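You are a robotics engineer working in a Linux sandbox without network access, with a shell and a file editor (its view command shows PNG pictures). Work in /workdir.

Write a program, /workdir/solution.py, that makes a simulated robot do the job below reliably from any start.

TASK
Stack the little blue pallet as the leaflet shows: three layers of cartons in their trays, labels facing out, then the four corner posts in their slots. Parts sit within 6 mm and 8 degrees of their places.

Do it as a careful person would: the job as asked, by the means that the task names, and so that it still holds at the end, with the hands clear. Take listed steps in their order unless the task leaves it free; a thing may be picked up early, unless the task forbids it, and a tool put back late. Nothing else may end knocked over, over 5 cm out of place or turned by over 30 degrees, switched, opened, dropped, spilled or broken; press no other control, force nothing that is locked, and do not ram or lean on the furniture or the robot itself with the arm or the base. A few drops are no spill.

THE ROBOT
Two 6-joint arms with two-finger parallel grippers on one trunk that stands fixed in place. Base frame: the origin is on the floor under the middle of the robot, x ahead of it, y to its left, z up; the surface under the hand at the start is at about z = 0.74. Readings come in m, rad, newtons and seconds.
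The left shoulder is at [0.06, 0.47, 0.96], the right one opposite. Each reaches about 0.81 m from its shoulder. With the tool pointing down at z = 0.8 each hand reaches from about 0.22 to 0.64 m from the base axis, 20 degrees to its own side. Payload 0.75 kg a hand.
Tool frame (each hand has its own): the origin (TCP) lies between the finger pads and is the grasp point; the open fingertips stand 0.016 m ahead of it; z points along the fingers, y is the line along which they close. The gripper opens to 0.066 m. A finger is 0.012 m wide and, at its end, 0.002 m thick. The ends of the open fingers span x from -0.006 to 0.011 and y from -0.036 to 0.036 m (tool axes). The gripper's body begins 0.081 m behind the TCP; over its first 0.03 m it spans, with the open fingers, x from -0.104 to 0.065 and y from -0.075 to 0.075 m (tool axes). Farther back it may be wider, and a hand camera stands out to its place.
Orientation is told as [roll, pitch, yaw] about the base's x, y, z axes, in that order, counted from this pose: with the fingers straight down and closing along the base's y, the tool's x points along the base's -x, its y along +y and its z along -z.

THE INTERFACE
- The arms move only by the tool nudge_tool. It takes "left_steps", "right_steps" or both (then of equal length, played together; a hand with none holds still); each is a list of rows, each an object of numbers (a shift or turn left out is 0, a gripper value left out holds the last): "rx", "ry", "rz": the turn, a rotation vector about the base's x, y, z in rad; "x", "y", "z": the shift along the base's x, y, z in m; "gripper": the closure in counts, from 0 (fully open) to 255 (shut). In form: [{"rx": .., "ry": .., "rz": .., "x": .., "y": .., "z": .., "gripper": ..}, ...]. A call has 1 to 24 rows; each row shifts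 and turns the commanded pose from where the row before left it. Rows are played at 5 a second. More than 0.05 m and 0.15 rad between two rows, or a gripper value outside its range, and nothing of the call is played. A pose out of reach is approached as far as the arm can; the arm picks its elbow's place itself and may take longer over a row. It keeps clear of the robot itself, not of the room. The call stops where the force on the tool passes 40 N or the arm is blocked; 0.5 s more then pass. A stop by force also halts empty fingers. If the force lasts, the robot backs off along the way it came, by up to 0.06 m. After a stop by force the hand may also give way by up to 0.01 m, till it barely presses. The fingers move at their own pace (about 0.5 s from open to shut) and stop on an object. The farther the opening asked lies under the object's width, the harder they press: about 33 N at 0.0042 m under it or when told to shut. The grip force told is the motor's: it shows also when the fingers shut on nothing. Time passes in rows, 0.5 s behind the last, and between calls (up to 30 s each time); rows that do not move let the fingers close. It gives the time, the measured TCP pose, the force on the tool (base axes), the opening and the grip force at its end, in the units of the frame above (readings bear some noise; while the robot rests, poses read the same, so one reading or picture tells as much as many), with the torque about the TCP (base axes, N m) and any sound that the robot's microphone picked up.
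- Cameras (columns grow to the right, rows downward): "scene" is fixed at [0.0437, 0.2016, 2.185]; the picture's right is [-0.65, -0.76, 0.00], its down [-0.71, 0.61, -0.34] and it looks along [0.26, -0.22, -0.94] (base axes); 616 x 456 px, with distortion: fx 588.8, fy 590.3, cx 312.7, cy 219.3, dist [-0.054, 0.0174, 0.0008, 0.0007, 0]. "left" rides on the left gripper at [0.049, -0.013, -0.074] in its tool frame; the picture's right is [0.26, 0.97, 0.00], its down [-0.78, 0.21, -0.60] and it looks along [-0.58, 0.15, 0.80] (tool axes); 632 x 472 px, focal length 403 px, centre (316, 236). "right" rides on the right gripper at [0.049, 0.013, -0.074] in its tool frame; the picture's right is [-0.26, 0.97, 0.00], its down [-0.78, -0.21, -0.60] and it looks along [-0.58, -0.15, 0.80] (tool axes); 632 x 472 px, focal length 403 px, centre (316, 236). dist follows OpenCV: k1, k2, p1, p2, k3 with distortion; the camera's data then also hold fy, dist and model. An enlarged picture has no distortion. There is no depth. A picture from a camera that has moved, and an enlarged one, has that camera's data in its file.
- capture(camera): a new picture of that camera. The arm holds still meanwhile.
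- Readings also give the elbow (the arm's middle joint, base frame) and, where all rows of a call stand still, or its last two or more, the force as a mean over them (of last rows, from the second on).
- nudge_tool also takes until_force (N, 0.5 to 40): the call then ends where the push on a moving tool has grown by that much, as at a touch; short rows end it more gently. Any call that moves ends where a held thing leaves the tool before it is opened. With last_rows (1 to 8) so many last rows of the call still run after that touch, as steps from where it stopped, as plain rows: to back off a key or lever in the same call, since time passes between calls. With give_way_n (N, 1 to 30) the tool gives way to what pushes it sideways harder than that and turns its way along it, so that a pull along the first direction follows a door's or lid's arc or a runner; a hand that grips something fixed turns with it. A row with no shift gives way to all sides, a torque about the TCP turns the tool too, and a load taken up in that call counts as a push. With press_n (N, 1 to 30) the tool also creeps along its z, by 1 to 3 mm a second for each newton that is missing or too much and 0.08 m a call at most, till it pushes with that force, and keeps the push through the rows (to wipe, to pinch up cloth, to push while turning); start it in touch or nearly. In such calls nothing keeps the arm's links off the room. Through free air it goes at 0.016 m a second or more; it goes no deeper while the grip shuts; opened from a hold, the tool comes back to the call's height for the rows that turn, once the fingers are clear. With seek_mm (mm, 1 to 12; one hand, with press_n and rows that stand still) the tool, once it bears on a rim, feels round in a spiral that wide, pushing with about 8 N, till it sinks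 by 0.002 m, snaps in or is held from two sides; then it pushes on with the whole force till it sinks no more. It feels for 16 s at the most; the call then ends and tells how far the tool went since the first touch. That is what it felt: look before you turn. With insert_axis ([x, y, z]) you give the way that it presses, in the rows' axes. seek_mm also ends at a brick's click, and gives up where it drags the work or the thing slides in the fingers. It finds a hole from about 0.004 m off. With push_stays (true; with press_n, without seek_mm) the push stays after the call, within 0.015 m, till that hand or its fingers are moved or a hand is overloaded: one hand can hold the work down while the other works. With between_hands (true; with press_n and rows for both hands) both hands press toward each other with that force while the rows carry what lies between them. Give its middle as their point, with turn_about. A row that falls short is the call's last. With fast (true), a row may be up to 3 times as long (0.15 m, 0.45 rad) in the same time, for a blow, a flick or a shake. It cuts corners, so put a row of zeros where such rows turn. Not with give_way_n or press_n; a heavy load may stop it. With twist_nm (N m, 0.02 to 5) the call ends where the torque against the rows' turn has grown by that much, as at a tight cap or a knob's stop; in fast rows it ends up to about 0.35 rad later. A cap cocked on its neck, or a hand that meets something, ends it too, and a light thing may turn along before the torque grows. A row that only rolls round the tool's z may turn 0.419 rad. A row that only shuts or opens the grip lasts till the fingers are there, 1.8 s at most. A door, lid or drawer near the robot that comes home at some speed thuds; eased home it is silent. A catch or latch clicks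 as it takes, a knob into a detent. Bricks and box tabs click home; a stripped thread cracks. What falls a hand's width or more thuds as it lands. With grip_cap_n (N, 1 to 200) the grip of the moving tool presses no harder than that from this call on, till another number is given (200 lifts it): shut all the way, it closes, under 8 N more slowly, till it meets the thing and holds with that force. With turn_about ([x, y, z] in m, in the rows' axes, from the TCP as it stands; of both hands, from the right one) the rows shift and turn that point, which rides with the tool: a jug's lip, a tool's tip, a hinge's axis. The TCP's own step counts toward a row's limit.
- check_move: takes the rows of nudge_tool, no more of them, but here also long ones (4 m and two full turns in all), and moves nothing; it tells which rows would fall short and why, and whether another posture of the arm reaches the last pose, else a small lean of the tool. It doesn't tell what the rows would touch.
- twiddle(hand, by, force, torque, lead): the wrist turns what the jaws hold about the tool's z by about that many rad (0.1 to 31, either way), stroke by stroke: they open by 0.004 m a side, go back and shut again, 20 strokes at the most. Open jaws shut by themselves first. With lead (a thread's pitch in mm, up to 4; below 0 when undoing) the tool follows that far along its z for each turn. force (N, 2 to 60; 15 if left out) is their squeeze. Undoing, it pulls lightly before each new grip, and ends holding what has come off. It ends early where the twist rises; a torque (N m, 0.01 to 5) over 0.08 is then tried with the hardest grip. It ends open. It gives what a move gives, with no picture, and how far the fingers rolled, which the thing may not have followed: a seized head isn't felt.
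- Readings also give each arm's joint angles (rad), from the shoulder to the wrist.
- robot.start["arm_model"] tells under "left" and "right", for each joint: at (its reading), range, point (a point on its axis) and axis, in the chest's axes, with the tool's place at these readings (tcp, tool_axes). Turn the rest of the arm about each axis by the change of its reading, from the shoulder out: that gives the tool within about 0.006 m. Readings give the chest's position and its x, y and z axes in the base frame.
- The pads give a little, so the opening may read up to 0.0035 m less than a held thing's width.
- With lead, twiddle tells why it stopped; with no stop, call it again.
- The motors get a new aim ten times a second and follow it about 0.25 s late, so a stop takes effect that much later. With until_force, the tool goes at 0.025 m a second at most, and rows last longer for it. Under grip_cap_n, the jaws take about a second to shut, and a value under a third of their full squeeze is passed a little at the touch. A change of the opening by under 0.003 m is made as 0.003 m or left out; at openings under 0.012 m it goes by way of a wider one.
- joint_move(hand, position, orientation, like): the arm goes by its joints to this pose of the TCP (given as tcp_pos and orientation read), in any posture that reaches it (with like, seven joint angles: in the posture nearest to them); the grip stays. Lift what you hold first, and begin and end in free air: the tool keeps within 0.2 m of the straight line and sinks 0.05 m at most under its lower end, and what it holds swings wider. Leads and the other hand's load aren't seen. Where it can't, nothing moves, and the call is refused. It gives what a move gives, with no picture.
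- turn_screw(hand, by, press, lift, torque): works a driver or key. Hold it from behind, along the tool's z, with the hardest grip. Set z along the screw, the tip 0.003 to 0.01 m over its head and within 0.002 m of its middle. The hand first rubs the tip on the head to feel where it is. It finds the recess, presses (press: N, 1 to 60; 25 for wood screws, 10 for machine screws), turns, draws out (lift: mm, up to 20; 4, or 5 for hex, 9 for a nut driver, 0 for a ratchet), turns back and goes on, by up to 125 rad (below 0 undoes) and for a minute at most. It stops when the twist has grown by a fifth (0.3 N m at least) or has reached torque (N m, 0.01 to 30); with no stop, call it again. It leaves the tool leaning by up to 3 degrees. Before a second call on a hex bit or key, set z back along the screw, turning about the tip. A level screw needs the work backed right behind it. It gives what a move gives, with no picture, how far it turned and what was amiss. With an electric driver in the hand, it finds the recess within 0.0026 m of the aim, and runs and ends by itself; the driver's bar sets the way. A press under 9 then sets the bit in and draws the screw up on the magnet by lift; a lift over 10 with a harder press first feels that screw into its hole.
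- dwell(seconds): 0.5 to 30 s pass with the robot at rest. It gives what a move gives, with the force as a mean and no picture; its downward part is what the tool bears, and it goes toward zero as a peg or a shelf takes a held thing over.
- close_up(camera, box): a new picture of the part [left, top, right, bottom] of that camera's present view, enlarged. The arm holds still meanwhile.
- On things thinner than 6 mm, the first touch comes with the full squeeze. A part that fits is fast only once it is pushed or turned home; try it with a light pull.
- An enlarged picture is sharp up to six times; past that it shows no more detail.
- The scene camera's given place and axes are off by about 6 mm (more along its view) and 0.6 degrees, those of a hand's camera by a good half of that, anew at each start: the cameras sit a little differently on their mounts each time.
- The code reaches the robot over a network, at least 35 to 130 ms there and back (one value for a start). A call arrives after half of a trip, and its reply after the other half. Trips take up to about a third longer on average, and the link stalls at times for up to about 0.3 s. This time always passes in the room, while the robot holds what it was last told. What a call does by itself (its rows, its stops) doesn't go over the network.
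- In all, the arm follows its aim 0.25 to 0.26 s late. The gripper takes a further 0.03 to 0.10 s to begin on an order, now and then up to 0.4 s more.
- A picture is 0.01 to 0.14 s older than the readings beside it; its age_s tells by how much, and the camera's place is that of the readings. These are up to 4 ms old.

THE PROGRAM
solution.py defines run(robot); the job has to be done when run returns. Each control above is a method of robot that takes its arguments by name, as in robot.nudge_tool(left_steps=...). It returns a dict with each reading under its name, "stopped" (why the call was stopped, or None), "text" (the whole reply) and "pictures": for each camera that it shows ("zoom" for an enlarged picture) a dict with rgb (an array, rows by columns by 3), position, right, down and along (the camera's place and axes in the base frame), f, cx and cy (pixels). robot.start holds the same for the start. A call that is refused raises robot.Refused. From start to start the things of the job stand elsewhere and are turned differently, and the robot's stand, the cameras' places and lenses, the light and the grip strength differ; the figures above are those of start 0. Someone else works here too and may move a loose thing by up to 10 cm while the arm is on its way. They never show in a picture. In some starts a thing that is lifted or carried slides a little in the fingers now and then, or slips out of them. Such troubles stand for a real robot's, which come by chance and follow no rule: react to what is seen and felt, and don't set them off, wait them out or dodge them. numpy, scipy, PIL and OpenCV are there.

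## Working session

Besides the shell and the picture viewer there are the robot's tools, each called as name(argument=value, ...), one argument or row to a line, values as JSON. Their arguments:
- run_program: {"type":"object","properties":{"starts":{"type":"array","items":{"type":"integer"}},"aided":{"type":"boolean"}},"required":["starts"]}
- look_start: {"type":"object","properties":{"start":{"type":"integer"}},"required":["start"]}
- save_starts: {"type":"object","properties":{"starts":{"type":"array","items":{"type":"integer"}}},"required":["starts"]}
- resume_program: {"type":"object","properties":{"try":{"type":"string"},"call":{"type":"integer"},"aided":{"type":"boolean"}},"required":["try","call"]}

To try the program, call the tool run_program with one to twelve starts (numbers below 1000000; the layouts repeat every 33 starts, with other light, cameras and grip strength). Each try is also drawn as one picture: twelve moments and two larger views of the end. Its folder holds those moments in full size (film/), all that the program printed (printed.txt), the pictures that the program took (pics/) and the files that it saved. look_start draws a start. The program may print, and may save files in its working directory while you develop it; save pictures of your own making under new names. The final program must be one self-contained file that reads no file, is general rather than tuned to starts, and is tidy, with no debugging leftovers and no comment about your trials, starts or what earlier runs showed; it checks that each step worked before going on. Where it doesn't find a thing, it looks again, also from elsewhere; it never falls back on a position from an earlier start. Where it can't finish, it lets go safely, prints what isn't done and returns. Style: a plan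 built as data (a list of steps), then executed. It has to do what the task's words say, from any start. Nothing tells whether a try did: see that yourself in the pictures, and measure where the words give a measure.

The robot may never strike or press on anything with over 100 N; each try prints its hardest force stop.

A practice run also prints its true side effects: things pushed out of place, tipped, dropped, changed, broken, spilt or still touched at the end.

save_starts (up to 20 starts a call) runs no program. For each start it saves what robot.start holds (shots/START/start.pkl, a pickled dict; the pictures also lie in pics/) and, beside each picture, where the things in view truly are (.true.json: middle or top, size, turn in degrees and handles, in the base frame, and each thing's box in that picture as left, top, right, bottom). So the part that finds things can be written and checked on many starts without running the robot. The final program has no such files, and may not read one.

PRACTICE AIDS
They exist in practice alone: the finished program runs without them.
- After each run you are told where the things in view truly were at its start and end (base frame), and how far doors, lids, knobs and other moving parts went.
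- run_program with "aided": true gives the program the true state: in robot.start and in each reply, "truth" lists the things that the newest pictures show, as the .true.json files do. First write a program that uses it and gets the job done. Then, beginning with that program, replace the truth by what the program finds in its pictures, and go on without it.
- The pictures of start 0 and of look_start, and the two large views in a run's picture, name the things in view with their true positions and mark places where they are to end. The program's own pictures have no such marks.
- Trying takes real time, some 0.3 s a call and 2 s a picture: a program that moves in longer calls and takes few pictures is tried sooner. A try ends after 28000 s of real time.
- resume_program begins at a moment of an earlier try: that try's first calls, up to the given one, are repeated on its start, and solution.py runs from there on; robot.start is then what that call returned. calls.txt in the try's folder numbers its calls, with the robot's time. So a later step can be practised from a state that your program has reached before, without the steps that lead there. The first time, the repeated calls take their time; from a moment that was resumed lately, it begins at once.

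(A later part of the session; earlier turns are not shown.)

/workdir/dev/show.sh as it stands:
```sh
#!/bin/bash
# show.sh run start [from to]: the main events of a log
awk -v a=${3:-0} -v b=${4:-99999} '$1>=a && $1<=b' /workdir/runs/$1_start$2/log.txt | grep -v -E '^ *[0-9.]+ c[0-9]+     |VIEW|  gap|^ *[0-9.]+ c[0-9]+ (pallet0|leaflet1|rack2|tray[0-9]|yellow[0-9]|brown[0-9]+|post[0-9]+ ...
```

run_program(
  starts=[2600,2704,2806,2841,2876,2912,2948,2984,3021,3057,3094,3131],
  aided=true,
)

```text
start 2600: the program ran to its end; ended at 1385 s after 779 calls; force stops 0; side effects: none; picture: runs/032_start2600/film.png
truly, at the start (base frame, m): model pallet middle [0.553, 0.045, 0.755], turned -4.0 degrees; layer tray middle [0.55, 0.222, 0.747], turned -90.0 degrees; small carton middle [0.413, -0.122, 0.76], turned -78.0 degrees; small carton middle [0.303, -0.064, 0.76], turned 100.0 degrees; small carton middle [0.366, 0.409, 0.76], turned -105.0 degrees; small carton middle [0.346, 0.527, 0.76], turned -37.0 degrees; layer tray middle [0.546, -0.159, 0.747], turned 177.0 degrees; small carton middle [0.353, -0.4, 0.76], turned 33.0 degrees; small carton middle [0.406, -0.292, 0.76], turned -107.0 degrees; small carton middle [0.676, -0.428, 0.76], turned -135.0 degrees; small carton middle [0.28, -0.186, 0.76], turned 93.0 degrees; layer tray middle [0.635, 0.404, 0.747], turned -68.0 degrees; small carton middle [0.415, 0.217, 0.76], turned -85.0 degrees; small carton middle [0.322, 0.287, 0.76], turned -90.0 degrees; small carton middle [0.388, 0.101, 0.76], turned -27.0 degrees; small carton middle [0.288, 0.138, 0.76], turned -72.0 degrees
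truly, at the end (base frame, m): model pallet middle [0.426, -0.125, 0.755], turned -17.0 degrees; layer tray middle [0.427, -0.125, 0.82], turned 72.0 degrees; small carton middle [0.462, -0.09, 0.793], turned 162.0 degrees; small carton middle [0.393, -0.158, 0.879], turned -17.0 degrees; small carton middle [0.393, -0.088, 0.879], turned -107.0 degrees; layer tray middle [0.427, -0.125, 0.777], turned -108.0 degrees; small carton middle [0.42, -0.076, 0.836], turned 162.0 degrees; small carton middle [0.476, -0.114, 0.836], turned 71.0 degrees; small carton middle [0.379, -0.134, 0.836], turned -108.0 degrees; layer tray middle [0.426, -0.124, 0.863], turned 162.0 degrees; small carton middle [0.461, -0.09, 0.879], turned 162.0 degrees; small carton middle [0.46, -0.16, 0.879], turned 73.0 degrees; small carton middle [0.394, -0.09, 0.793], turned -108.0 degrees; small carton middle [0.392, -0.159, 0.793], turned -17.0 degrees; corner post middle [0.469, -0.207, 0.834], turned -107.0 degrees; corner post middle [0.508, -0.083, 0.834], turned -17.0 degrees
The pallet is stacked.
worst 3.4 placed 19 | setbacks 1
real 1546 s, cpu 136 s, 215 pictures

start 2704: the program ran to its end; ended at 1401 s after 806 calls; force stops 0; side effects: none; picture: runs/032_start2704/film.png
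truly, at the start (base frame, m): model pallet middle [0.489, 0.086, 0.755], turned -91.0 degrees; layer tray middle [0.519, 0.34, 0.747], turned 89.0 degrees; small carton middle [0.41, -0.104, 0.76], turned -87.0 degrees; small carton middle [0.312, -0.161, 0.76], turned -155.0 degrees; small carton middle [0.366, 0.523, 0.76], turned 3.0 degrees; small carton middle [0.332, 0.449, 0.76], turned -8.0 degrees; layer tray middle [0.574, -0.127, 0.747], turned -86.0 degrees; small carton middle [0.482, -0.274, 0.76], turned -65.0 degrees; small carton middle [0.417, -0.451, 0.76], turned -48.0 degrees; small carton middle [0.323, 0.059, 0.76], turned -10.0 degrees; small carton middle [0.419, -0.36, 0.76], turned 0.0 degrees; layer tray middle [0.603, 0.543, 0.747], turned -100.0 degrees; small carton middle [0.661, 0.196, 0.76], turned 68.0 degrees; small carton middle [0.327, 0.309, 0.76], turned -73.0 degrees; small carton middle [0.413, 0.218, 0.76], turned 6.0 degrees; small carton middle [0.313, 0.187, 0.76], turned 103.0 degrees
truly, at the end (base frame, m): model pallet middle [0.381, -0.112, 0.755], turned -79.0 degrees; layer tray middle [0.381, -0.113, 0.82], turned -169.0 degrees; small carton middle [0.333, -0.098, 0.793], turned -80.0 degrees; small carton middle [0.366, -0.158, 0.879], turned 11.0 degrees; small carton middle [0.427, -0.126, 0.879], turned 101.0 degrees; layer tray middle [0.381, -0.112, 0.777], turned 101.0 degrees; small carton middle [0.342, -0.143, 0.836], turned -79.0 degrees; layer tray middle [0.38, -0.112, 0.863], turned -79.0 degrees; small carton middle [0.334, -0.098, 0.879], turned -79.0 degrees; small carton middle [0.394, -0.066, 0.879], turned -169.0 degrees; corner post middle [0.456, -0.164, 0.834], turned -79.0 degrees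; corner post middle [0.433, -0.036, 0.834], turned 11.0 degrees; corner post middle [0.305, -0.061, 0.834], turned 100.0 degrees; corner post middle [0.329, -0.189, 0.834], turned -169.0 degrees; folded blue t-shirt middle [0.465, 0.935, 0.792], turned -90.0 degrees
The pallet is stacked.
worst 2.5 placed 19 | setbacks 4
real 1583 s, cpu 125 s, 228 pictures

start 2806: the program ran to its end; ended at 1095 s after 632 calls; force stops 0; side effects: none; picture: runs/032_start2806/film.png
truly, at the start (base frame, m): model pallet middle [0.519, -0.073, 0.755], turned -99.0 degrees; layer tray middle [0.567, 0.139, 0.747], turned -83.0 degrees; small carton middle [0.38, -0.262, 0.76], turned 13.0 degrees; small carton middle [0.288, -0.178, 0.76], turned 82.0 degrees; small carton middle [0.451, 0.381, 0.76], turned 53.0 degrees; small carton middle [0.345, 0.395, 0.76], turned 44.0 degrees; layer tray middle [0.572, -0.273, 0.747], turned -92.0 degrees; small carton middle [0.343, -0.364, 0.76], turned 78.0 degrees; small carton middle [0.459, -0.595, 0.76], turned 127.0 degrees; small carton middle [0.573, -0.545, 0.76], turned 72.0 degrees; small carton middle [0.316, -0.465, 0.76], turned -156.0 degrees; layer tray middle [0.724, 0.332, 0.747], turned 109.0 degrees; small carton middle [0.413, 0.185, 0.76], turned -94.0 degrees; small carton middle [0.317, 0.276, 0.76], turned 112.0 degrees; small carton middle [0.344, -0.058, 0.76], turned -58.0 degrees; small carton middle [0.37, 0.066, 0.76], turned -113.0 degrees
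truly, at the end (base frame, m): model pallet middle [0.38, -0.103, 0.755], turned -98.0 degrees; layer tray middle [0.38, -0.103, 0.82], turned 172.0 degrees; small carton middle [0.419, -0.131, 0.879], turned 82.0 degrees; small carton middle [0.351, -0.14, 0.879], turned -8.0 degrees; layer tray middle [0.38, -0.103, 0.777], turned -98.0 degrees; layer tray middle [0.379, -0.103, 0.863], turned -8.0 degrees; small carton middle [0.34, -0.074, 0.879], turned -98.0 degrees; small carton middle [0.407, -0.063, 0.879], turned 172.0 degrees; corner post middle [0.452, -0.048, 0.834], turned -8.0 degrees; corner post middle [0.306, -0.159, 0.834], turned 172.0 degrees; corner post middle [0.325, -0.03, 0.834], turned 82.0 degrees; corner post middle [0.435, -0.176, 0.834], turned -98.0 degrees; folded blue t-shirt middle [0.465, 0.785, 0.792], turned -90.0 degrees; folded blue t-shirt middle [0.465, 0.78, 0.771], turned -89.0 degrees; folded blue t-shirt middle [0.465, 0.785, 0.75], turned -91.0 degrees
The pallet is stacked.
worst 3.1 placed 19 | setbacks 0
real 1218 s, cpu 105 s, 185 pictures

start 2841: the program ran to its end; ended at 1231 s after 693 calls; force stops 0; side effects: none; picture: runs/032_start2841/film.png
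truly, at the start (base frame, m): model pallet middle [0.472, 0.022, 0.755], turned -89.0 degrees; layer tray middle [0.555, 0.249, 0.747], turned -94.0 degrees; small carton middle [0.426, -0.142, 0.76], turned -83.0 degrees; small carton middle [0.306, -0.123, 0.76], turned -45.0 degrees; small carton middle [0.431, 0.493, 0.76], turned -79.0 degrees; small carton middle [0.326, 0.433, 0.76], turned 96.0 degrees; layer tray middle [0.579, -0.176, 0.747], turned -102.0 degrees; small carton middle [0.663, -0.339, 0.76], turned -170.0 degrees; small carton middle [0.398, -0.391, 0.76], turned -177.0 degrees; small carton middle [0.424, -0.275, 0.76], turned -81.0 degrees; small carton middle [0.298, -0.263, 0.76], turned -81.0 degrees; layer tray middle [0.575, 0.453, 0.747], turned 175.0 degrees; small carton middle [0.399, 0.316, 0.76], turned -91.0 degrees; small carton middle [0.313, 0.035, 0.76], turned -50.0 degrees; small carton middle [0.419, 0.172, 0.76], turned -95.0 degrees; small carton middle [0.324, 0.167, 0.76], turned 117.0 degrees
truly, at the end (base frame, m): model pallet middle [0.371, -0.099, 0.755], turned -83.0 degrees; layer tray middle [0.371, -0.098, 0.82], turned -173.0 degrees; small carton middle [0.326, -0.081, 0.793], turned -83.0 degrees; small carton middle [0.354, -0.144, 0.879], turned 7.0 degrees; small carton middle [0.417, -0.113, 0.879], turned 97.0 degrees; layer tray middle [0.372, -0.098, 0.777], turned 97.0 degrees; layer tray middle [0.371, -0.098, 0.863], turned 97.0 degrees; small carton middle [0.388, -0.053, 0.879], turned -172.0 degrees; small carton middle [0.326, -0.082, 0.879], turned -83.0 degrees; corner post middle [0.428, -0.026, 0.834], turned 7.0 degrees; corner post middle [0.314, -0.172, 0.834], turned -173.0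 degrees; corner post middle [0.298, -0.043, 0.834], turned 98.0 degrees; corner post middle [0.443, -0.155, 0.834], turned -83.0 degrees; folded blue t-shirt middle [0.465, 0.885, 0.792], turned -90.0 degrees; folded blue t-shirt middle [0.465, 0.88, 0.771], turned -89.0 degrees; folded blue t-shirt middle [0.465, 0.885, 0.75], turned -91.0 degrees
The pallet is stacked.
worst 3.7 placed 19 | setbacks 1
real 1335 s, cpu 109 s, 196 pictures

start 2876: the program ran to its end; ended at 1650 s after 951 calls; force stops 0; side effects: none; picture: runs/032_start2876/film.png
truly, at the start (base frame, m): model pallet middle [0.561, -0.009, 0.755], turned -88.0 degrees; layer tray middle [0.624, 0.205, 0.747], turned 104.0 degrees; small carton middle [0.379, -0.307, 0.76], turned -176.0 degrees; small carton middle [0.362, 0.015, 0.76], turned -18.0 degrees; small carton middle [0.443, 0.451, 0.76], turned -116.0 degrees; small carton middle [0.341, 0.425, 0.76], turned 89.0 degrees; layer tray middle [0.578, -0.222, 0.747], turned -19.0 degrees; small carton middle [0.426, -0.547, 0.76], turned 19.0 degrees; small carton middle [0.49, -0.386, 0.76], turned 23.0 degrees; small carton middle [0.395, -0.109, 0.76], turned -52.0 degrees; small carton middle [0.39, -0.216, 0.76], turned -158.0 degrees; layer tray middle [0.677, 0.454, 0.747], turned 132.0 degrees; small carton middle [0.41, 0.222, 0.76], turned 1.0 degrees; small carton middle [0.489, 0.333, 0.76], turned 103.0 degrees; small carton middle [0.486, 0.138, 0.76], turned -83.0 degrees; small carton middle [0.392, 0.124, 0.76], turned -107.0 degrees
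truly, at the end (base frame, m): model pallet middle [0.352, -0.07, 0.755], turned -78.0 degrees; layer tray middle [0.352, -0.07, 0.82], turned -168.0 degrees; small carton middle [0.304, -0.058, 0.793], turned -78.0 degrees; small carton middle [0.339, -0.116, 0.879], turned 13.0 degrees; small carton middle [0.401, -0.08, 0.879], turned 103.0 degrees; layer tray middle [0.351, -0.071, 0.777], turned -78.0 degrees; small carton middle [0.32, -0.035, 0.836], turned -167.0 degrees; small carton middle [0.39, -0.039, 0.836], turned 103.0 degrees; layer tray middle [0.352, -0.069, 0.863], turned 13.0 degrees; small carton middle [0.305, -0.055, 0.879], turned -77.0 degrees; small carton middle [0.365, -0.022, 0.879], turned -167.0 degrees; small carton middle [0.365, -0.024, 0.793], turned -167.0 degrees; corner post middle [0.428, -0.12, 0.834], turned -78.0 degrees; corner post middle [0.402, 0.007, 0.834], turned 12.0 degrees; corner post middle [0.275, -0.02, 0.834], turned 102.0 degrees; corner post middle [0.302, -0.147, 0.834], turned -78.0 degrees
The pallet is stacked.
worst 4.5 placed 19 | setbacks 4
real 1994 s, cpu 187 s, 285 pictures

start 2912: the program ran to its end; ended at 2226 s after 1405 calls; force stops 0; side effects: none; picture: runs/032_start2912/film.png
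truly, at the start (base frame, m): model pallet middle [0.56, -0.021, 0.755], turned -104.0 degrees; layer tray middle [0.564, 0.193, 0.747], turned -64.0 degrees; small carton middle [0.698, -0.267, 0.76], turned 146.0 degrees; small carton middle [0.376, -0.052, 0.76], turned 158.0 degrees; small carton middle [0.409, 0.478, 0.76], turned -73.0 degrees; small carton middle [0.317, 0.445, 0.76], turned 56.0 degrees; layer tray middle [0.558, -0.217, 0.747], turned -87.0 degrees; small carton middle [0.482, -0.516, 0.76], turned 139.0 degrees; small carton middle [0.417, -0.273, 0.76], turned 59.0 degrees; small carton middle [0.308, -0.256, 0.76], turned -165.0 degrees; small carton middle [0.325, -0.394, 0.76], turned 120.0 degrees; layer tray middle [0.653, 0.391, 0.747], turned 87.0 degrees; small carton middle [0.405, 0.25, 0.76], turned -57.0 degrees; small carton middle [0.327, 0.124, 0.76], turned -166.0 degrees; small carton middle [0.41, 0.125, 0.76], turned -90.0 degrees; small carton middle [0.42, 0.386, 0.76], turned -179.0 degrees
truly, at the end (base frame, m): model pallet middle [0.373, -0.095, 0.755], turned -91.0 degrees; layer tray middle [0.373, -0.096, 0.82], turned 89.0 degrees; small carton middle [0.35, -0.139, 0.793], turned 0.0 degrees; small carton middle [0.33, -0.071, 0.793], turned -91.0 degrees; small carton middle [0.328, -0.073, 0.879], turned -90.0 degrees; small carton middle [0.348, -0.14, 0.879], turned -1.0 degrees; layer tray middle [0.373, -0.096, 0.777], turned -1.0 degrees; small carton middle [0.349, -0.053, 0.836], turned 179.0 degrees; small carton middle [0.329, -0.119, 0.836], turned -91.0 degrees; layer tray middle [0.372, -0.097, 0.863], turned -91.0 degrees; small carton middle [0.395, -0.052, 0.879], turned 180.0 degrees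; small carton middle [0.415, -0.12, 0.879], turned 89.0 degrees; corner post middle [0.438, -0.031, 0.834], turned 0.0 degrees; corner post middle [0.308, -0.159, 0.834], turned 180.0 degrees; corner post middle [0.308, -0.029, 0.834], turned 90.0 degrees; corner post middle [0.437, -0.16, 0.834], turned -91.0 degrees
The pallet is stacked.
worst 3.1 placed 19 | setbacks 1
real 2702 s, cpu 268 s, 390 pictures

start 2948: the program ran to its end; ended at 1781 s after 1057 calls; force stops 0; side effects: none; picture: runs/032_start2948/film.png
truly, at the start (base frame, m): model pallet middle [0.486, -0.014, 0.755], turned -94.0 degrees; layer tray middle [0.581, 0.172, 0.747], turned -92.0 degrees; small carton middle [0.638, -0.064, 0.76], turned 90.0 degrees; small carton middle [0.308, -0.079, 0.76], turned -77.0 degrees; small carton middle [0.424, 0.411, 0.76], turned -83.0 degrees; small carton middle [0.3, 0.369, 0.76], turned -70.0 degrees; layer tray middle [0.55, -0.218, 0.747], turned -90.0 degrees; small carton middle [0.477, -0.537, 0.76], turned -135.0 degrees; small carton middle [0.336, -0.331, 0.76], turned -169.0 degrees; small carton middle [0.414, -0.206, 0.76], turned 20.0 degrees; small carton middle [0.686, -0.317, 0.76], turned -151.0 degrees; layer tray middle [0.644, 0.399, 0.747], turned -130.0 degrees; small carton middle [0.404, 0.259, 0.76], turned -129.0 degrees; small carton middle [0.305, 0.223, 0.76], turned -82.0 degrees; small carton middle [0.44, 0.133, 0.76], turned -90.0 degrees; small carton middle [0.352, 0.111, 0.76], turned 88.0 degrees
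truly, at the end (base frame, m): model pallet middle [0.357, -0.066, 0.755], turned -86.0 degrees; layer tray middle [0.359, -0.064, 0.82], turned -177.0 degrees; small carton middle [0.314, -0.042, 0.793], turned -87.0 degrees; small carton middle [0.307, -0.044, 0.879], turned -86.0 degrees; small carton middle [0.374, -0.02, 0.879], turned -176.0 degrees; layer tray middle [0.357, -0.064, 0.777], turned -176.0 degrees; small carton middle [0.335, -0.021, 0.836], turned -177.0 degrees; layer tray middle [0.354, -0.065, 0.863], turned -86.0 degrees; small carton middle [0.334, -0.109, 0.879], turned 4.0 degrees; small carton middle [0.399, -0.083, 0.879], turned 94.0 degrees; small carton middle [0.379, -0.018, 0.793], turned -176.0 degrees; corner post middle [0.417, 0.003, 0.834], turned 4.0 degrees; corner post middle [0.296, -0.134, 0.834], turned -176.0 degrees; corner post middle [0.288, -0.005, 0.834], turned 94.0 degrees; corner post middle [0.425, -0.127, 0.834], turned -86.0 degrees; folded blue t-shirt middle [0.465, 0.835, 0.792], turned -90.0 degrees
The pallet is stacked.
worst 5.6 placed 19 | setbacks 3
real 2044 s, cpu 179 s, 296 pictures

start 2984: the program ran to its end; ended at 1169 s after 667 calls; force stops 0; side effects: none; picture: runs/032_start2984/film.png
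truly, at the start (base frame, m): model pallet middle [0.517, -0.021, 0.755], turned -97.0 degrees; layer tray middle [0.611, 0.177, 0.747], turned -99.0 degrees; small carton middle [0.333, -0.097, 0.76], turned -81.0 degrees; small carton middle [0.356, -0.255, 0.76], turned -143.0 degrees; small carton middle [0.437, 0.375, 0.76], turned -80.0 degrees; small carton middle [0.329, 0.4, 0.76], turned -77.0 degrees; layer tray middle [0.543, -0.207, 0.747], turned -92.0 degrees; small carton middle [0.372, -0.5, 0.76], turned -161.0 degrees; small carton middle [0.415, -0.396, 0.76], turned -71.0 degrees; small carton middle [0.692, -0.466, 0.76], turned -87.0 degrees; small carton middle [0.35, 0.024, 0.76], turned 41.0 degrees; layer tray middle [0.59, 0.393, 0.747], turned -22.0 degrees; small carton middle [0.478, 0.164, 0.76], turned -94.0 degrees; small carton middle [0.365, 0.294, 0.76], turned -85.0 degrees; small carton middle [0.295, 0.237, 0.76], turned 93.0 degrees; small carton middle [0.391, 0.144, 0.76], turned 99.0 degrees
truly, at the end (base frame, m): model pallet middle [0.372, -0.092, 0.755], turned -80.0 degrees; layer tray middle [0.373, -0.091, 0.82], turned -170.0 degrees; small carton middle [0.418, -0.105, 0.879], turned 100.0 degrees; small carton middle [0.358, -0.136, 0.879], turned 10.0 degrees; layer tray middle [0.371, -0.092, 0.777], turned 10.0 degrees; layer tray middle [0.372, -0.091, 0.863], turned 100.0 degrees; small carton middle [0.385, -0.044, 0.879], turned -170.0 degrees; small carton middle [0.325, -0.076, 0.879], turned -80.0 degrees; corner post middle [0.424, -0.017, 0.834], turned 10.0 degrees; corner post middle [0.319, -0.167, 0.834], turned -170.0 degrees; corner post middle [0.297, -0.039, 0.834], turned 100.0 degrees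; corner post middle [0.446, -0.145, 0.834], turned -80.0 degrees
The pallet is stacked.
worst 3.2 placed 19 | setbacks 1
real 1269 s, cpu 103 s, 193 pictures

start 3021: the program ran to its end; ended at 1343 s after 738 calls; force stops 0; side effects: none; picture: runs/032_start3021/film.png
truly, at the start (base frame, m): model pallet middle [0.524, 0.081, 0.755], turned -87.0 degrees; layer tray middle [0.551, 0.29, 0.747], turned -77.0 degrees; small carton middle [0.428, -0.068, 0.76], turned -81.0 degrees; small carton middle [0.345, -0.048, 0.76], turned 60.0 degrees; small carton middle [0.323, 0.535, 0.76], turned 92.0 degrees; small carton middle [0.356, 0.441, 0.76], turned 175.0 degrees; layer tray middle [0.577, -0.121, 0.747], turned 140.0 degrees; small carton middle [0.716, -0.306, 0.76], turned 106.0 degrees; small carton middle [0.306, -0.192, 0.76], turned -107.0 degrees; small carton middle [0.525, -0.442, 0.76], turned -122.0 degrees; small carton middle [0.402, -0.202, 0.76], turned 124.0 degrees; layer tray middle [0.538, 0.534, 0.747], turned 160.0 degrees; small carton middle [0.395, 0.344, 0.76], turned -97.0 degrees; small carton middle [0.311, 0.351, 0.76], turned 68.0 degrees; small carton middle [0.373, 0.188, 0.76], turned -12.0 degrees; small carton middle [0.347, 0.066, 0.76], turned 10.0 degrees
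truly, at the end (base frame, m): model pallet middle [0.356, -0.085, 0.755], turned -74.0 degrees; layer tray middle [0.357, -0.085, 0.82], turned 16.0 degrees; small carton middle [0.307, -0.075, 0.793], turned -74.0 degrees; small carton middle [0.346, -0.131, 0.879], turned 16.0 degrees; small carton middle [0.405, -0.094, 0.879], turned 106.0 degrees; layer tray middle [0.357, -0.084, 0.777], turned -74.0 degrees; small carton middle [0.323, -0.051, 0.836], turned -164.0 degrees; layer tray middle [0.357, -0.084, 0.863], turned -74.0 degrees; small carton middle [0.309, -0.075, 0.879], turned -74.0 degrees; small carton middle [0.366, -0.037, 0.879], turned -164.0 degrees; small carton middle [0.366, -0.037, 0.793], turned -164.0 degrees; corner post middle [0.401, -0.005, 0.834], turned 16.0 degrees; corner post middle [0.312, -0.165, 0.834], turned -164.0 degrees; corner post middle [0.275, -0.04, 0.834], turned 106.0 degrees; corner post middle [0.437, -0.129, 0.834], turned -74.0 degrees; folded blue t-shirt middle [0.464, 0.935, 0.792], turned -90.0 degrees
The pallet is stacked.
worst 2.6 placed 19 | setbacks 2
real 1438 s, cpu 112 s, 205 pictures

start 3057: the program ran to its end; ended at 1372 s after 766 calls; force stops 0; side effects: none; picture: runs/032_start3057/film.png
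truly, at the start (base frame, m): model pallet middle [0.513, 0.037, 0.755], turned 88.0 degrees; layer tray middle [0.628, 0.232, 0.747], turned -80.0 degrees; small carton middle [0.661, 0.064, 0.76], turned 96.0 degrees; small carton middle [0.329, -0.055, 0.76], turned -105.0 degrees; small carton middle [0.428, 0.505, 0.76], turned 84.0 degrees; small carton middle [0.347, 0.509, 0.76], turned 75.0 degrees; layer tray middle [0.588, -0.146, 0.747], turned -89.0 degrees; small carton middle [0.338, -0.178, 0.76], turned -86.0 degrees; small carton middle [0.427, -0.372, 0.76], turned 171.0 degrees; small carton middle [0.436, -0.272, 0.76], turned -14.0 degrees; small carton middle [0.533, -0.5, 0.76], turned -59.0 degrees; layer tray middle [0.642, 0.476, 0.747], turned -17.0 degrees; small carton middle [0.445, 0.392, 0.76], turned -125.0 degrees; small carton middle [0.324, 0.092, 0.76], turned 81.0 degrees; small carton middle [0.475, 0.223, 0.76], turned -73.0 degrees; small carton middle [0.355, 0.209, 0.76], turned -89.0 degrees
truly, at the end (base frame, m): model pallet middle [0.401, -0.122, 0.755], turned 90.0 degrees; layer tray middle [0.401, -0.121, 0.82], turned 90.0 degrees; small carton middle [0.36, -0.099, 0.793], turned -89.0 degrees; small carton middle [0.445, -0.144, 0.879], turned 91.0 degrees; small carton middle [0.379, -0.165, 0.879], turned 1.0 degrees; layer tray middle [0.402, -0.121, 0.777], turned 90.0 degrees; small carton middle [0.358, -0.145, 0.836], turned -90.0 degrees; small carton middle [0.378, -0.079, 0.836], turned -180.0 degrees; layer tray middle [0.401, -0.122, 0.863], turned -179.0 degrees; small carton middle [0.424, -0.078, 0.879], turned -179.0 degrees; small carton middle [0.426, -0.077, 0.793], turned -179.0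 degrees; small carton middle [0.357, -0.099, 0.879], turned -89.0 degrees; corner post middle [0.465, -0.057, 0.834], turned 0.0 degrees; corner post middle [0.466, -0.186, 0.834], turned -89.0 degrees; corner post middle [0.336, -0.058, 0.834], turned 90.0 degrees; corner post middle [0.337, -0.188, 0.834], turned -180.0 degrees
The pallet is stacked.
worst 3.6 placed 19 | setbacks 4
real 1491 s, cpu 128 s, 212 pictures

start 3094: the program ran to its end; ended at 1351 s after 780 calls; force stops 0; side effects: none; picture: runs/032_start3094/film.png
truly, at the start (base frame, m): model pallet middle [0.522, -0.019, 0.755], turned -77.0 degrees; layer tray middle [0.57, 0.209, 0.747], turned -102.0 degrees; small carton middle [0.399, -0.194, 0.76], turned -95.0 degrees; small carton middle [0.362, -0.097, 0.76], turned -1.0 degrees; small carton middle [0.429, 0.417, 0.76], turned -122.0 degrees; small carton middle [0.319, 0.384, 0.76], turned -179.0 degrees; layer tray middle [0.61, -0.208, 0.747], turned -91.0 degrees; small carton middle [0.746, -0.272, 0.76], turned -128.0 degrees; small carton middle [0.635, -0.476, 0.76], turned -26.0 degrees; small carton middle [0.434, -0.548, 0.76], turned 164.0 degrees; small carton middle [0.338, -0.341, 0.76], turned -134.0 degrees; layer tray middle [0.658, 0.459, 0.747], turned -87.0 degrees; small carton middle [0.429, 0.177, 0.76], turned -88.0 degrees; small carton middle [0.308, 0.137, 0.76], turned -120.0 degrees; small carton middle [0.389, 0.298, 0.76], turned 128.0 degrees; small carton middle [0.303, -0.01, 0.76], turned -104.0 degrees
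truly, at the end (base frame, m): model pallet middle [0.376, -0.098, 0.755], turned -77.0 degrees; layer tray middle [0.375, -0.098, 0.82], turned 103.0 degrees; small carton middle [0.327, -0.086, 0.793], turned -77.0 degrees; small carton middle [0.363, -0.144, 0.879], turned 13.0 degrees; small carton middle [0.422, -0.11, 0.879], turned 103.0 degrees; layer tray middle [0.375, -0.098, 0.777], turned 13.0 degrees; small carton middle [0.343, -0.062, 0.836], turned -167.0 degrees; small carton middle [0.413, -0.065, 0.836], turned 103.0 degrees; layer tray middle [0.376, -0.099, 0.863], turned -77.0 degrees; small carton middle [0.329, -0.085, 0.879], turned -77.0 degrees; small carton middle [0.39, -0.051, 0.879], turned -167.0 degrees; small carton middle [0.387, -0.05, 0.793], turned -167.0 degrees; corner post middle [0.454, -0.147, 0.834], turned -77.0 degrees; corner post middle [0.327, -0.175, 0.834], turned -167.0 degrees; corner post middle [0.424, -0.02, 0.834], turned 13.0 degrees; corner post middle [0.298, -0.049, 0.834], turned 103.0 degrees
The pallet is stacked.
worst 3.1 placed 19 | setbacks 1
real 1529 s, cpu 140 s, 219 pictures

start 3131: the program ran to its end; ended at 1241 s after 664 calls; force stops 0; side effects: pl tray1 on the floor; picture: runs/032_start3131/film.png
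truly, at the start (base frame, m): model pallet middle [0.524, -0.018, 0.755], turned -87.0 degrees; layer tray middle [0.534, 0.18, 0.747], turned -75.0 degrees; small carton middle [0.434, -0.181, 0.76], turned -71.0 degrees; small carton middle [0.35, -0.193, 0.76], turned 102.0 degrees; small carton middle [0.453, 0.365, 0.76], turned -77.0 degrees; small carton middle [0.356, 0.387, 0.76], turned -8.0 degrees; layer tray middle [0.564, -0.205, 0.747], turned -86.0 degrees; small carton middle [0.39, -0.468, 0.76], turned 117.0 degrees; small carton middle [0.306, -0.403, 0.76], turned 82.0 degrees; small carton middle [0.668, -0.505, 0.76], turned 106.0 degrees; small carton middle [0.432, -0.303, 0.76], turned -87.0 degrees; layer tray middle [0.652, 0.393, 0.747], turned 5.0 degrees; small carton middle [0.344, -0.031, 0.76], turned -107.0 degrees; small carton middle [0.331, 0.264, 0.76], turned -75.0 degrees; small carton middle [0.406, 0.178, 0.76], turned -96.0 degrees; small carton middle [0.314, 0.083, 0.76], turned -132.0 degrees
truly, at the end (base frame, m): model pallet middle [0.355, -0.073, 0.755], turned -86.0 degrees; layer tray middle [0.356, -0.073, 0.777], turned 94.0 degrees; small carton middle [0.334, -0.119, 0.793], turned 4.0 degrees; small carton middle [0.31, -0.051, 0.793], turned -86.0 degrees; small carton middle [0.453, 0.365, 0.76], turned -77.0 degrees; small carton middle [0.356, 0.387, 0.76], turned -8.0 degrees; small carton middle [0.397, -0.046, 0.836], turned 94.0 degrees; small carton middle [0.381, -0.115, 0.836], turned 4.0 degrees; small carton middle [0.329, -0.032, 0.836], turned -176.0 degrees; small carton middle [0.313, -0.101, 0.836], turned -86.0 degrees; layer tray middle [0.355, -0.073, 0.82], turned -86.0 degrees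; small carton middle [0.331, 0.264, 0.76], turned -75.0 degrees; small carton middle [0.406, 0.178, 0.76], turned -96.0 degrees; corner post middle [0.632, -0.379, 0.832], turned -77.0 degrees; corner post middle [0.619, -0.321, 0.832], turned 13.0 degrees; corner post middle [0.561, -0.334, 0.832], turned 103.0 degrees
Stopped because no tray is to be found. Not done: tray 3, carton 1 of layer 3, carton 2 of layer 3, carton 3 of layer 3, carton 4 of layer 3, post 1, post 2, post 3, post 4, stand clear.
worst 2.7 placed 10 | setbacks 5
real 1457 s, cpu 182 s, 265 pictures
```

```bash
cd /workdir; W=150 dev/show.sh 032 3131 | grep -n -E 'STEP|SETBACK|STOPPED|SOUND|LOSE|TRACK|PICK|SETDOWN' | sed -n 1,100p | cut -c1-220 | tail -60
```

```text
1:   0.0 c0 STEP find the parts
2:  63.6 c29 STEP draw the pallet within reach
3:  63.6 c30 PICK right brown12 [ 0.35 -0.03] tilt 0 
4:  78.1 c35 SETDOWN [ 0.51 -0.45]
6:  92.0 c44 PICK right brown14 [ 0.36 -0.19] tilt 0 
7: 106.7 c50 SETDOWN [ 0.36 -0.25]
9: 121.0 c59 PICK right brown16 [ 0.44 -0.18] tilt 0 
10: 124.7 c61 LOSE brown16
12: 133.9 c64 SETBACK the brown has to be taken in another way
13: 133.9 c65 PICK right brown16 [ 0.4 -0.1] tilt 0 
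14: 149.5 c71 SETDOWN [ 0.41 -0.58]
18: 182.0 c88 STEP tray 1
19: 182.0 c89 PICK right tray3 [ 0.57 -0.2 ] tilt 0 
20: 199.3 c96 STOPPED stopped in row 7 (right hand): the held thing left the tool; the commanded pose is now the measured one clock: 199.3
21: 199.3 c96 SETBACK the right arm was stopped: stopped in row 7 (right hand): the held thing left the tool; the commanded pose is now the measured one
22: 199.3 c96 LOSE tray3
23: 200.3 c97 TRACK tray3
25: 227.9 c108 TRACKED tray3 LOST st0
27: 252.9 c123 TRACK tray3
29: 275.1 c131 TRACKED tray3 LOST st0
32: 371.0 c182 PICK left tray5 [0.54 0.19] tilt 12 
33: 385.7 c190 SETDOWN [0.56 0.02]
35: 396.9 c198 PICK right tray5 [0.55 0.02] tilt 24 
38: 437.4 c219 STEP carton 1 of layer 1
39: 437.4 c220 PICK right brown14 [ 0.36 -0.25] tilt 0 
42: 470.3 c239 STEP carton 2 of layer 1
43: 470.3 c240 PICK right brown11 [0.32 0.09] tilt 12 
46: 508.0 c264 STEP carton 3 of layer 1
47: 508.0 c265 PICK right brown12 [ 0.51 -0.46] tilt 0 
50: 544.3 c284 STEP carton 4 of layer 1
51: 544.3 c285 PICK right brown16 [ 0.4  -0.58] tilt 0 
54: 584.7 c308 STEP tray 2
55: 584.7 c309 PICK left tray4 [0.65 0.4 ] tilt 12 
56: 599.9 c315 SETDOWN [0.56 0.02]
58: 611.4 c323 PICK right tray4 [0.55 0.02] tilt 24 
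61: 656.7 c345 STEP carton 1 of layer 2
62: 656.7 c346 PICK right yellow9 [ 0.44 -0.3 ] tilt 0 
65: 691.4 c368 STEP carton 2 of layer 2
66: 691.4 c369 PICK right yellow6 [ 0.32 -0.4 ] tilt 0 
69: 723.7 c389 STEP carton 3 of layer 2
70: 723.7 c390 PICK right yellow8 [ 0.4  -0.46] tilt 0 
73: 757.2 c409 STEP carton 4 of layer 2
74: 757.2 c410 PICK right yellow7 [ 0.68 -0.5 ] tilt 12 ROUGH
75: 769.5 c415 SETDOWN [ 0.61 -0.5 ]
77: 778.8 c423 PICK right yellow7 [ 0.6 -0.5] tilt 0 
80: 810.7 c442 STEP tray 3
82: 829.9 c456 TRACK tray3
84: 852.3 c464 TRACKED tray3 LOST st0
87: 942.5 c511 SETBACK no tray is to be found
90: 969.7 c528 TRACK tray3
92: 991.8 c536 TRACKED tray3 LOST st0
95:1081.0 c583 SETBACK no tray is to be found
98:1107.9 c600 TRACK tray3
100:1129.7 c608 TRACKED tray3 LOST st0
103:1219.9 c655 SETBACK no tray is to be found
```

```bash
cd /workdir; for s in 2600 2704 2806 2841 2876 2912 2948 2984 3021 3057 3094; do echo == $s; grep -E 'SETBACK|SUMMARY|TRACKED' runs/032_start$s/log.txt | cut -c1-150; done
```

```text
== 2600
 680.4 c370 SETBACK the right arm was stopped: stopped in row 7 (right hand): the held thing left the tool; the commanded pose is now the measured one
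 720.9 c386 TRACKED yellow9 st0 at [ 0.68 -0.44  0.76] up [0. 0. 1.] lab 0.0/0.0 | true small ca off 4 tilt 0
1384.8 c779 SUMMARY t0.6 b0.7 b2.2 b2.0 b1.0 t0.8 y3.4 y0.5 y1.7 y2.9 t0.6 b1.0 b0.4 b2.3 b2.8 p2.5 p2.7 p2.2 p1.1
== 2704
 746.5 c419 SETBACK the hand has no room with the brown held like this
 757.3 c422 SETBACK the hand has no room with the brown held like this
1064.6 c594 SETBACK the right arm finds no clear way
1105.2 c616 SETBACK the right arm finds no clear way
1400.9 c806 SUMMARY t0.6 b2.0 b1.8 b1.3 b1.2 t0.5 y2.1 y2.0 y0.9 y1.0 t1.1 b0.8 b1.4 b1.2 b1.3 p2.3 p2.4 p2.5 p1.8
== 2806
1095.0 c632 SUMMARY t0.6 b2.4 b3.1 b1.5 b2.8 t0.1 y2.1 y1.7 y1.3 y1.4 t0.8 b1.3 b1.5 b1.3 b2.5 p2.5 p2.2 p2.5 p1.2
== 2841
 362.8 c185 SETBACK the brown has to be taken in another way
1230.7 c693 SUMMARY t1.3 b0.4 b2.3 b2.2 b1.1 t1.4 y1.8 y1.5 y3.7 y1.9 t0.9 b0.3 b1.5 b2.9 b0.5 p2.3 p2.3 p2.6 p0.7
== 2876
 282.0 c158 SETBACK the right arm was stopped: stopped in row 5 (right hand): the held thing left the tool; the commanded pose is now the measured one
 318.1 c172 TRACKED brown13 st3 at [0.39 0.06 0.78] up [-0.5  -0.    0.87] lab 0.0/0.0 | true small ca off 5 tilt 31
1307.0 c750 SETBACK the post cannot be lined up with its slot
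1323.5 c760 SETBACK the post is not where it should be
1381.0 c789 TRACKED post20 st2 at [ 0.4  -0.21  0.79] up [-0.87  0.    0.49] lab 0.0/0.0 | true small ca off 112 tilt 0
1436.3 c819 SETBACK the post cannot be lined up with its slot
1650.0 c951 SUMMARY t0.9 b2.9 b1.5 b1.2 b1.8 t0.4 y2.0 y2.2 y2.0 y1.5 t1.2 b2.5 b2.2 b4.5 b1.2 p2.4 p2.3 p2.3 p1.5
== 2912
 674.2 c393 SETBACK the fingers do not get round the tray
1103.6 c647 TRACKED brown15 st3 at [ 0.33 -0.07  0.88] up [0.01 0.   1.  ] lab 0.0/0.0 | true small ca off 1 tilt 0
2225.7 c1405 SUMMARY t0.8 b1.8 b2.1 b2.2 b1.4 t1.2 y0.9 y1.1 y3.1 y0.8 t2.0 b2.8 b1.2 b2.5 b2.9 p2.5 p2.6 p1.9 p2.3
== 2948
 356.0 c199 SETBACK the right arm was stopped: stopped in row 5 (right hand): the held thing left the tool; the commanded pose is now the measured one
 390.9 c213 TRACKED brown12 st0 at [ 0.65 -0.07  0.76] up [0. 0. 1.] lab 0.0/0.0 | true small ca off 6 tilt 0
 423.1 c229 SETBACK the hand has no room with the brown held like this
 456.5 c250 SETBACK the brown has to be taken in another way
1780.6 c1057 SUMMARY t1.6 b1.4 b1.9 b2.7 b1.0 t1.0 y0.4 y2.8 y2.0 y1.4 t3.1 b5.6 b3.3 b3.4 b2.8 p2.8 p0.4 p2.4 p1.0
== 2984
 222.8 c113 SETBACK the brown has to be taken in another way
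1169.3 c667 SUMMARY t0.8 b3.2 b1.3 b1.5 b2.1 t1.6 y1.3 y1.1 y1.3 y2.6 t0.8 b1.5 b3.1 b2.7 b2.6 p2.5 p2.3 p2.4 p2.5
== 3021
 710.7 c389 SETBACK the hand has no room with the yellow held like this
 714.0 c392 SETBACK the hand has no room with the yellow held like this
1343.1 c738 SUMMARY t0.7 b1.9 b2.2 b2.3 b0.3 t0.9 y0.8 y0.7 y2.6 y1.2 t0.8 b0.5 b0.9 b1.2 b1.3 p2.3 p2.1 p2.6 p2.4
== 3057
 368.0 c197 SETBACK the brown has to be taken in another way
 393.9 c207 SETBACK the hand has no room with the brown held like this
 399.1 c209 SETBACK the hand has no room with the brown held like this
 581.6 c309 SETBACK the right arm was stopped: stopped in row 6 (right hand): the held thing left the tool; the commanded pose is now the measured one
 623.8 c324 TRACKED tray4 st0 at [0.38 0.07 0.75] up [-0. -0.  1.] lab 0.0/0.0 | true layer tr off 2 tilt 0
1371.6 c766 SUMMARY t1.3 b1.1 b3.1 b3.6 b1.1 t1.0 y1.1 y0.4 y2.6 y0.7 t0.5 b1.5 b0.7 b1.2 b0.6 p2.1 p1.8 p2.5 p0.6
== 3094
1114.5 c622 SETBACK the right arm finds no clear way
1351.3 c780 SUMMARY t1.0 b3.1 b2.4 b1.5 b2.3 t0.7 y2.6 y2.1 y1.7 y2.1 t1.3 b0.3 b2.2 b0.6 b0.5 p2.7 p2.4 p2.3 p1.1
```

```bash
cd /workdir; awk '$1>=182 && $1<=230' runs/032_start3131/log.txt | grep -v -E '^ *[0-9.]+ c[0-9]+     (brown|yellow|post|rack|leaf|pallet)' | cut -c1-200 | head -40; sed -n 90,99p runs/032_start3131/calls.txt | cut -c1-900; ls runs/032_start3131/film
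```

```text
 182.0 c88 VIEW 32 cam right
 182.0 c88     tray3     ok sh 1.00 su 1.00 L 557 chi  2.0 [-0.13 -0.01 -0.46  0.02  0.08  0.  ]
 182.0 c88 DRAGGED [362.02 -68.18]
 182.0 c88 STEP tray 1
 182.0 c89 VIEW 33 cam scene
 182.0 c89     tray3     ok sh 0.78 su 0.65 L 368 chi  0.0 [-0.01 -0.03  0.01  0.    0.   -0.01]
 182.0 c89     tray5     ok sh 0.85 su 0.79 L 1128 chi  0.1 [-0.02  0.05  0.    0.   -0.01 -0.01]
 182.0 c89     tray4     ok sh 0.87 su 0.66 L 1286 chi  0.3 [-0.07  0.08 -0.05 -0.01  0.02  0.01]
 182.0 c89 PICK right tray3 [ 0.57 -0.2 ] tilt 0 
 188.0 c91 VIEW 34 cam right
 188.0 c91     tray3     ok sh 0.97 su 0.88 L 342 chi  0.5 [ 0.11  0.13  0.03  0.02  0.02 -0.08]
 192.9 c94   gap 1.9
 199.3 c96 STOPPED stopped in row 7 (right hand): the held thing left the tool; the commanded pose is now the measured one clock: 199.3
 199.3 c96 SETBACK the right arm was stopped: stopped in row 7 (right hand): the held thing left the tool; the commanded pose is now the measured one
 199.3 c96 LOSE tray3
 200.3 c97 TRACK tray3
 208.5 c101 VIEW 35 cam scene
 208.5 c101     tray5     ok sh 0.92 su 0.77 L 1139 chi  0.1 [0.07 0.01 0.03 0.   0.   0.02]
 208.5 c101     tray4     ok sh 0.62 su 0.52 L 299 chi  0.1 [ 0.05  0.02  0.03  0.    0.03 -0.01]
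 216.3 c104 VIEW 36 cam right
 216.3 c104     tray5     ok sh 0.94 su 0.85 L 1053 chi  0.2 [ 0.01 -0.01 -0.03  0.03  0.    0.06]
 216.3 c104     tray4     ok sh 1.00 su 1.00 L 411 chi  0.2 [ 0.04 -0.04 -0.02  0.06  0.02 -0.01]
 221.5 c106 VIEW 37 cam right
 227.9 c108 VIEW 38 cam right
 227.9 c108   traced 0.11 4 views
 227.9 c108 TRACKED tray3 LOST st0
 227.9 c109 VIEW 39 cam scene
 227.9 c109     tray5     ok sh 0.81 su 0.78 L 1128 chi  0.1 [ 0.02  0.04  0.01  0.    0.   -0.02]
 227.9 c109     tray4     ok sh 0.89 su 0.67 L 1286 chi  0.2 [-0.06  0.06 -0.05 -0.01  0.02  0.01]
 227.9 c109 SEARCH ['tray3']
90 188.0 s nudge_tool
91 188.1 s capture
92 190.2 s nudge_tool
93 191.1 s nudge_tool
94 192.9 s nudge_tool
95 197.0 s nudge_tool
96 199.3 s nudge_tool
97 200.3 s nudge_tool
98 203.9 s nudge_tool
99 204.7 s joint_move
00_0s.png
01_40s.png
02_85s.png
03_125s.png
04_188s.png
05_269s.png
06_423s.png
07_585s.png
08_764s.png
09_901s.png
10_1061s.png
11_1241s.png
```

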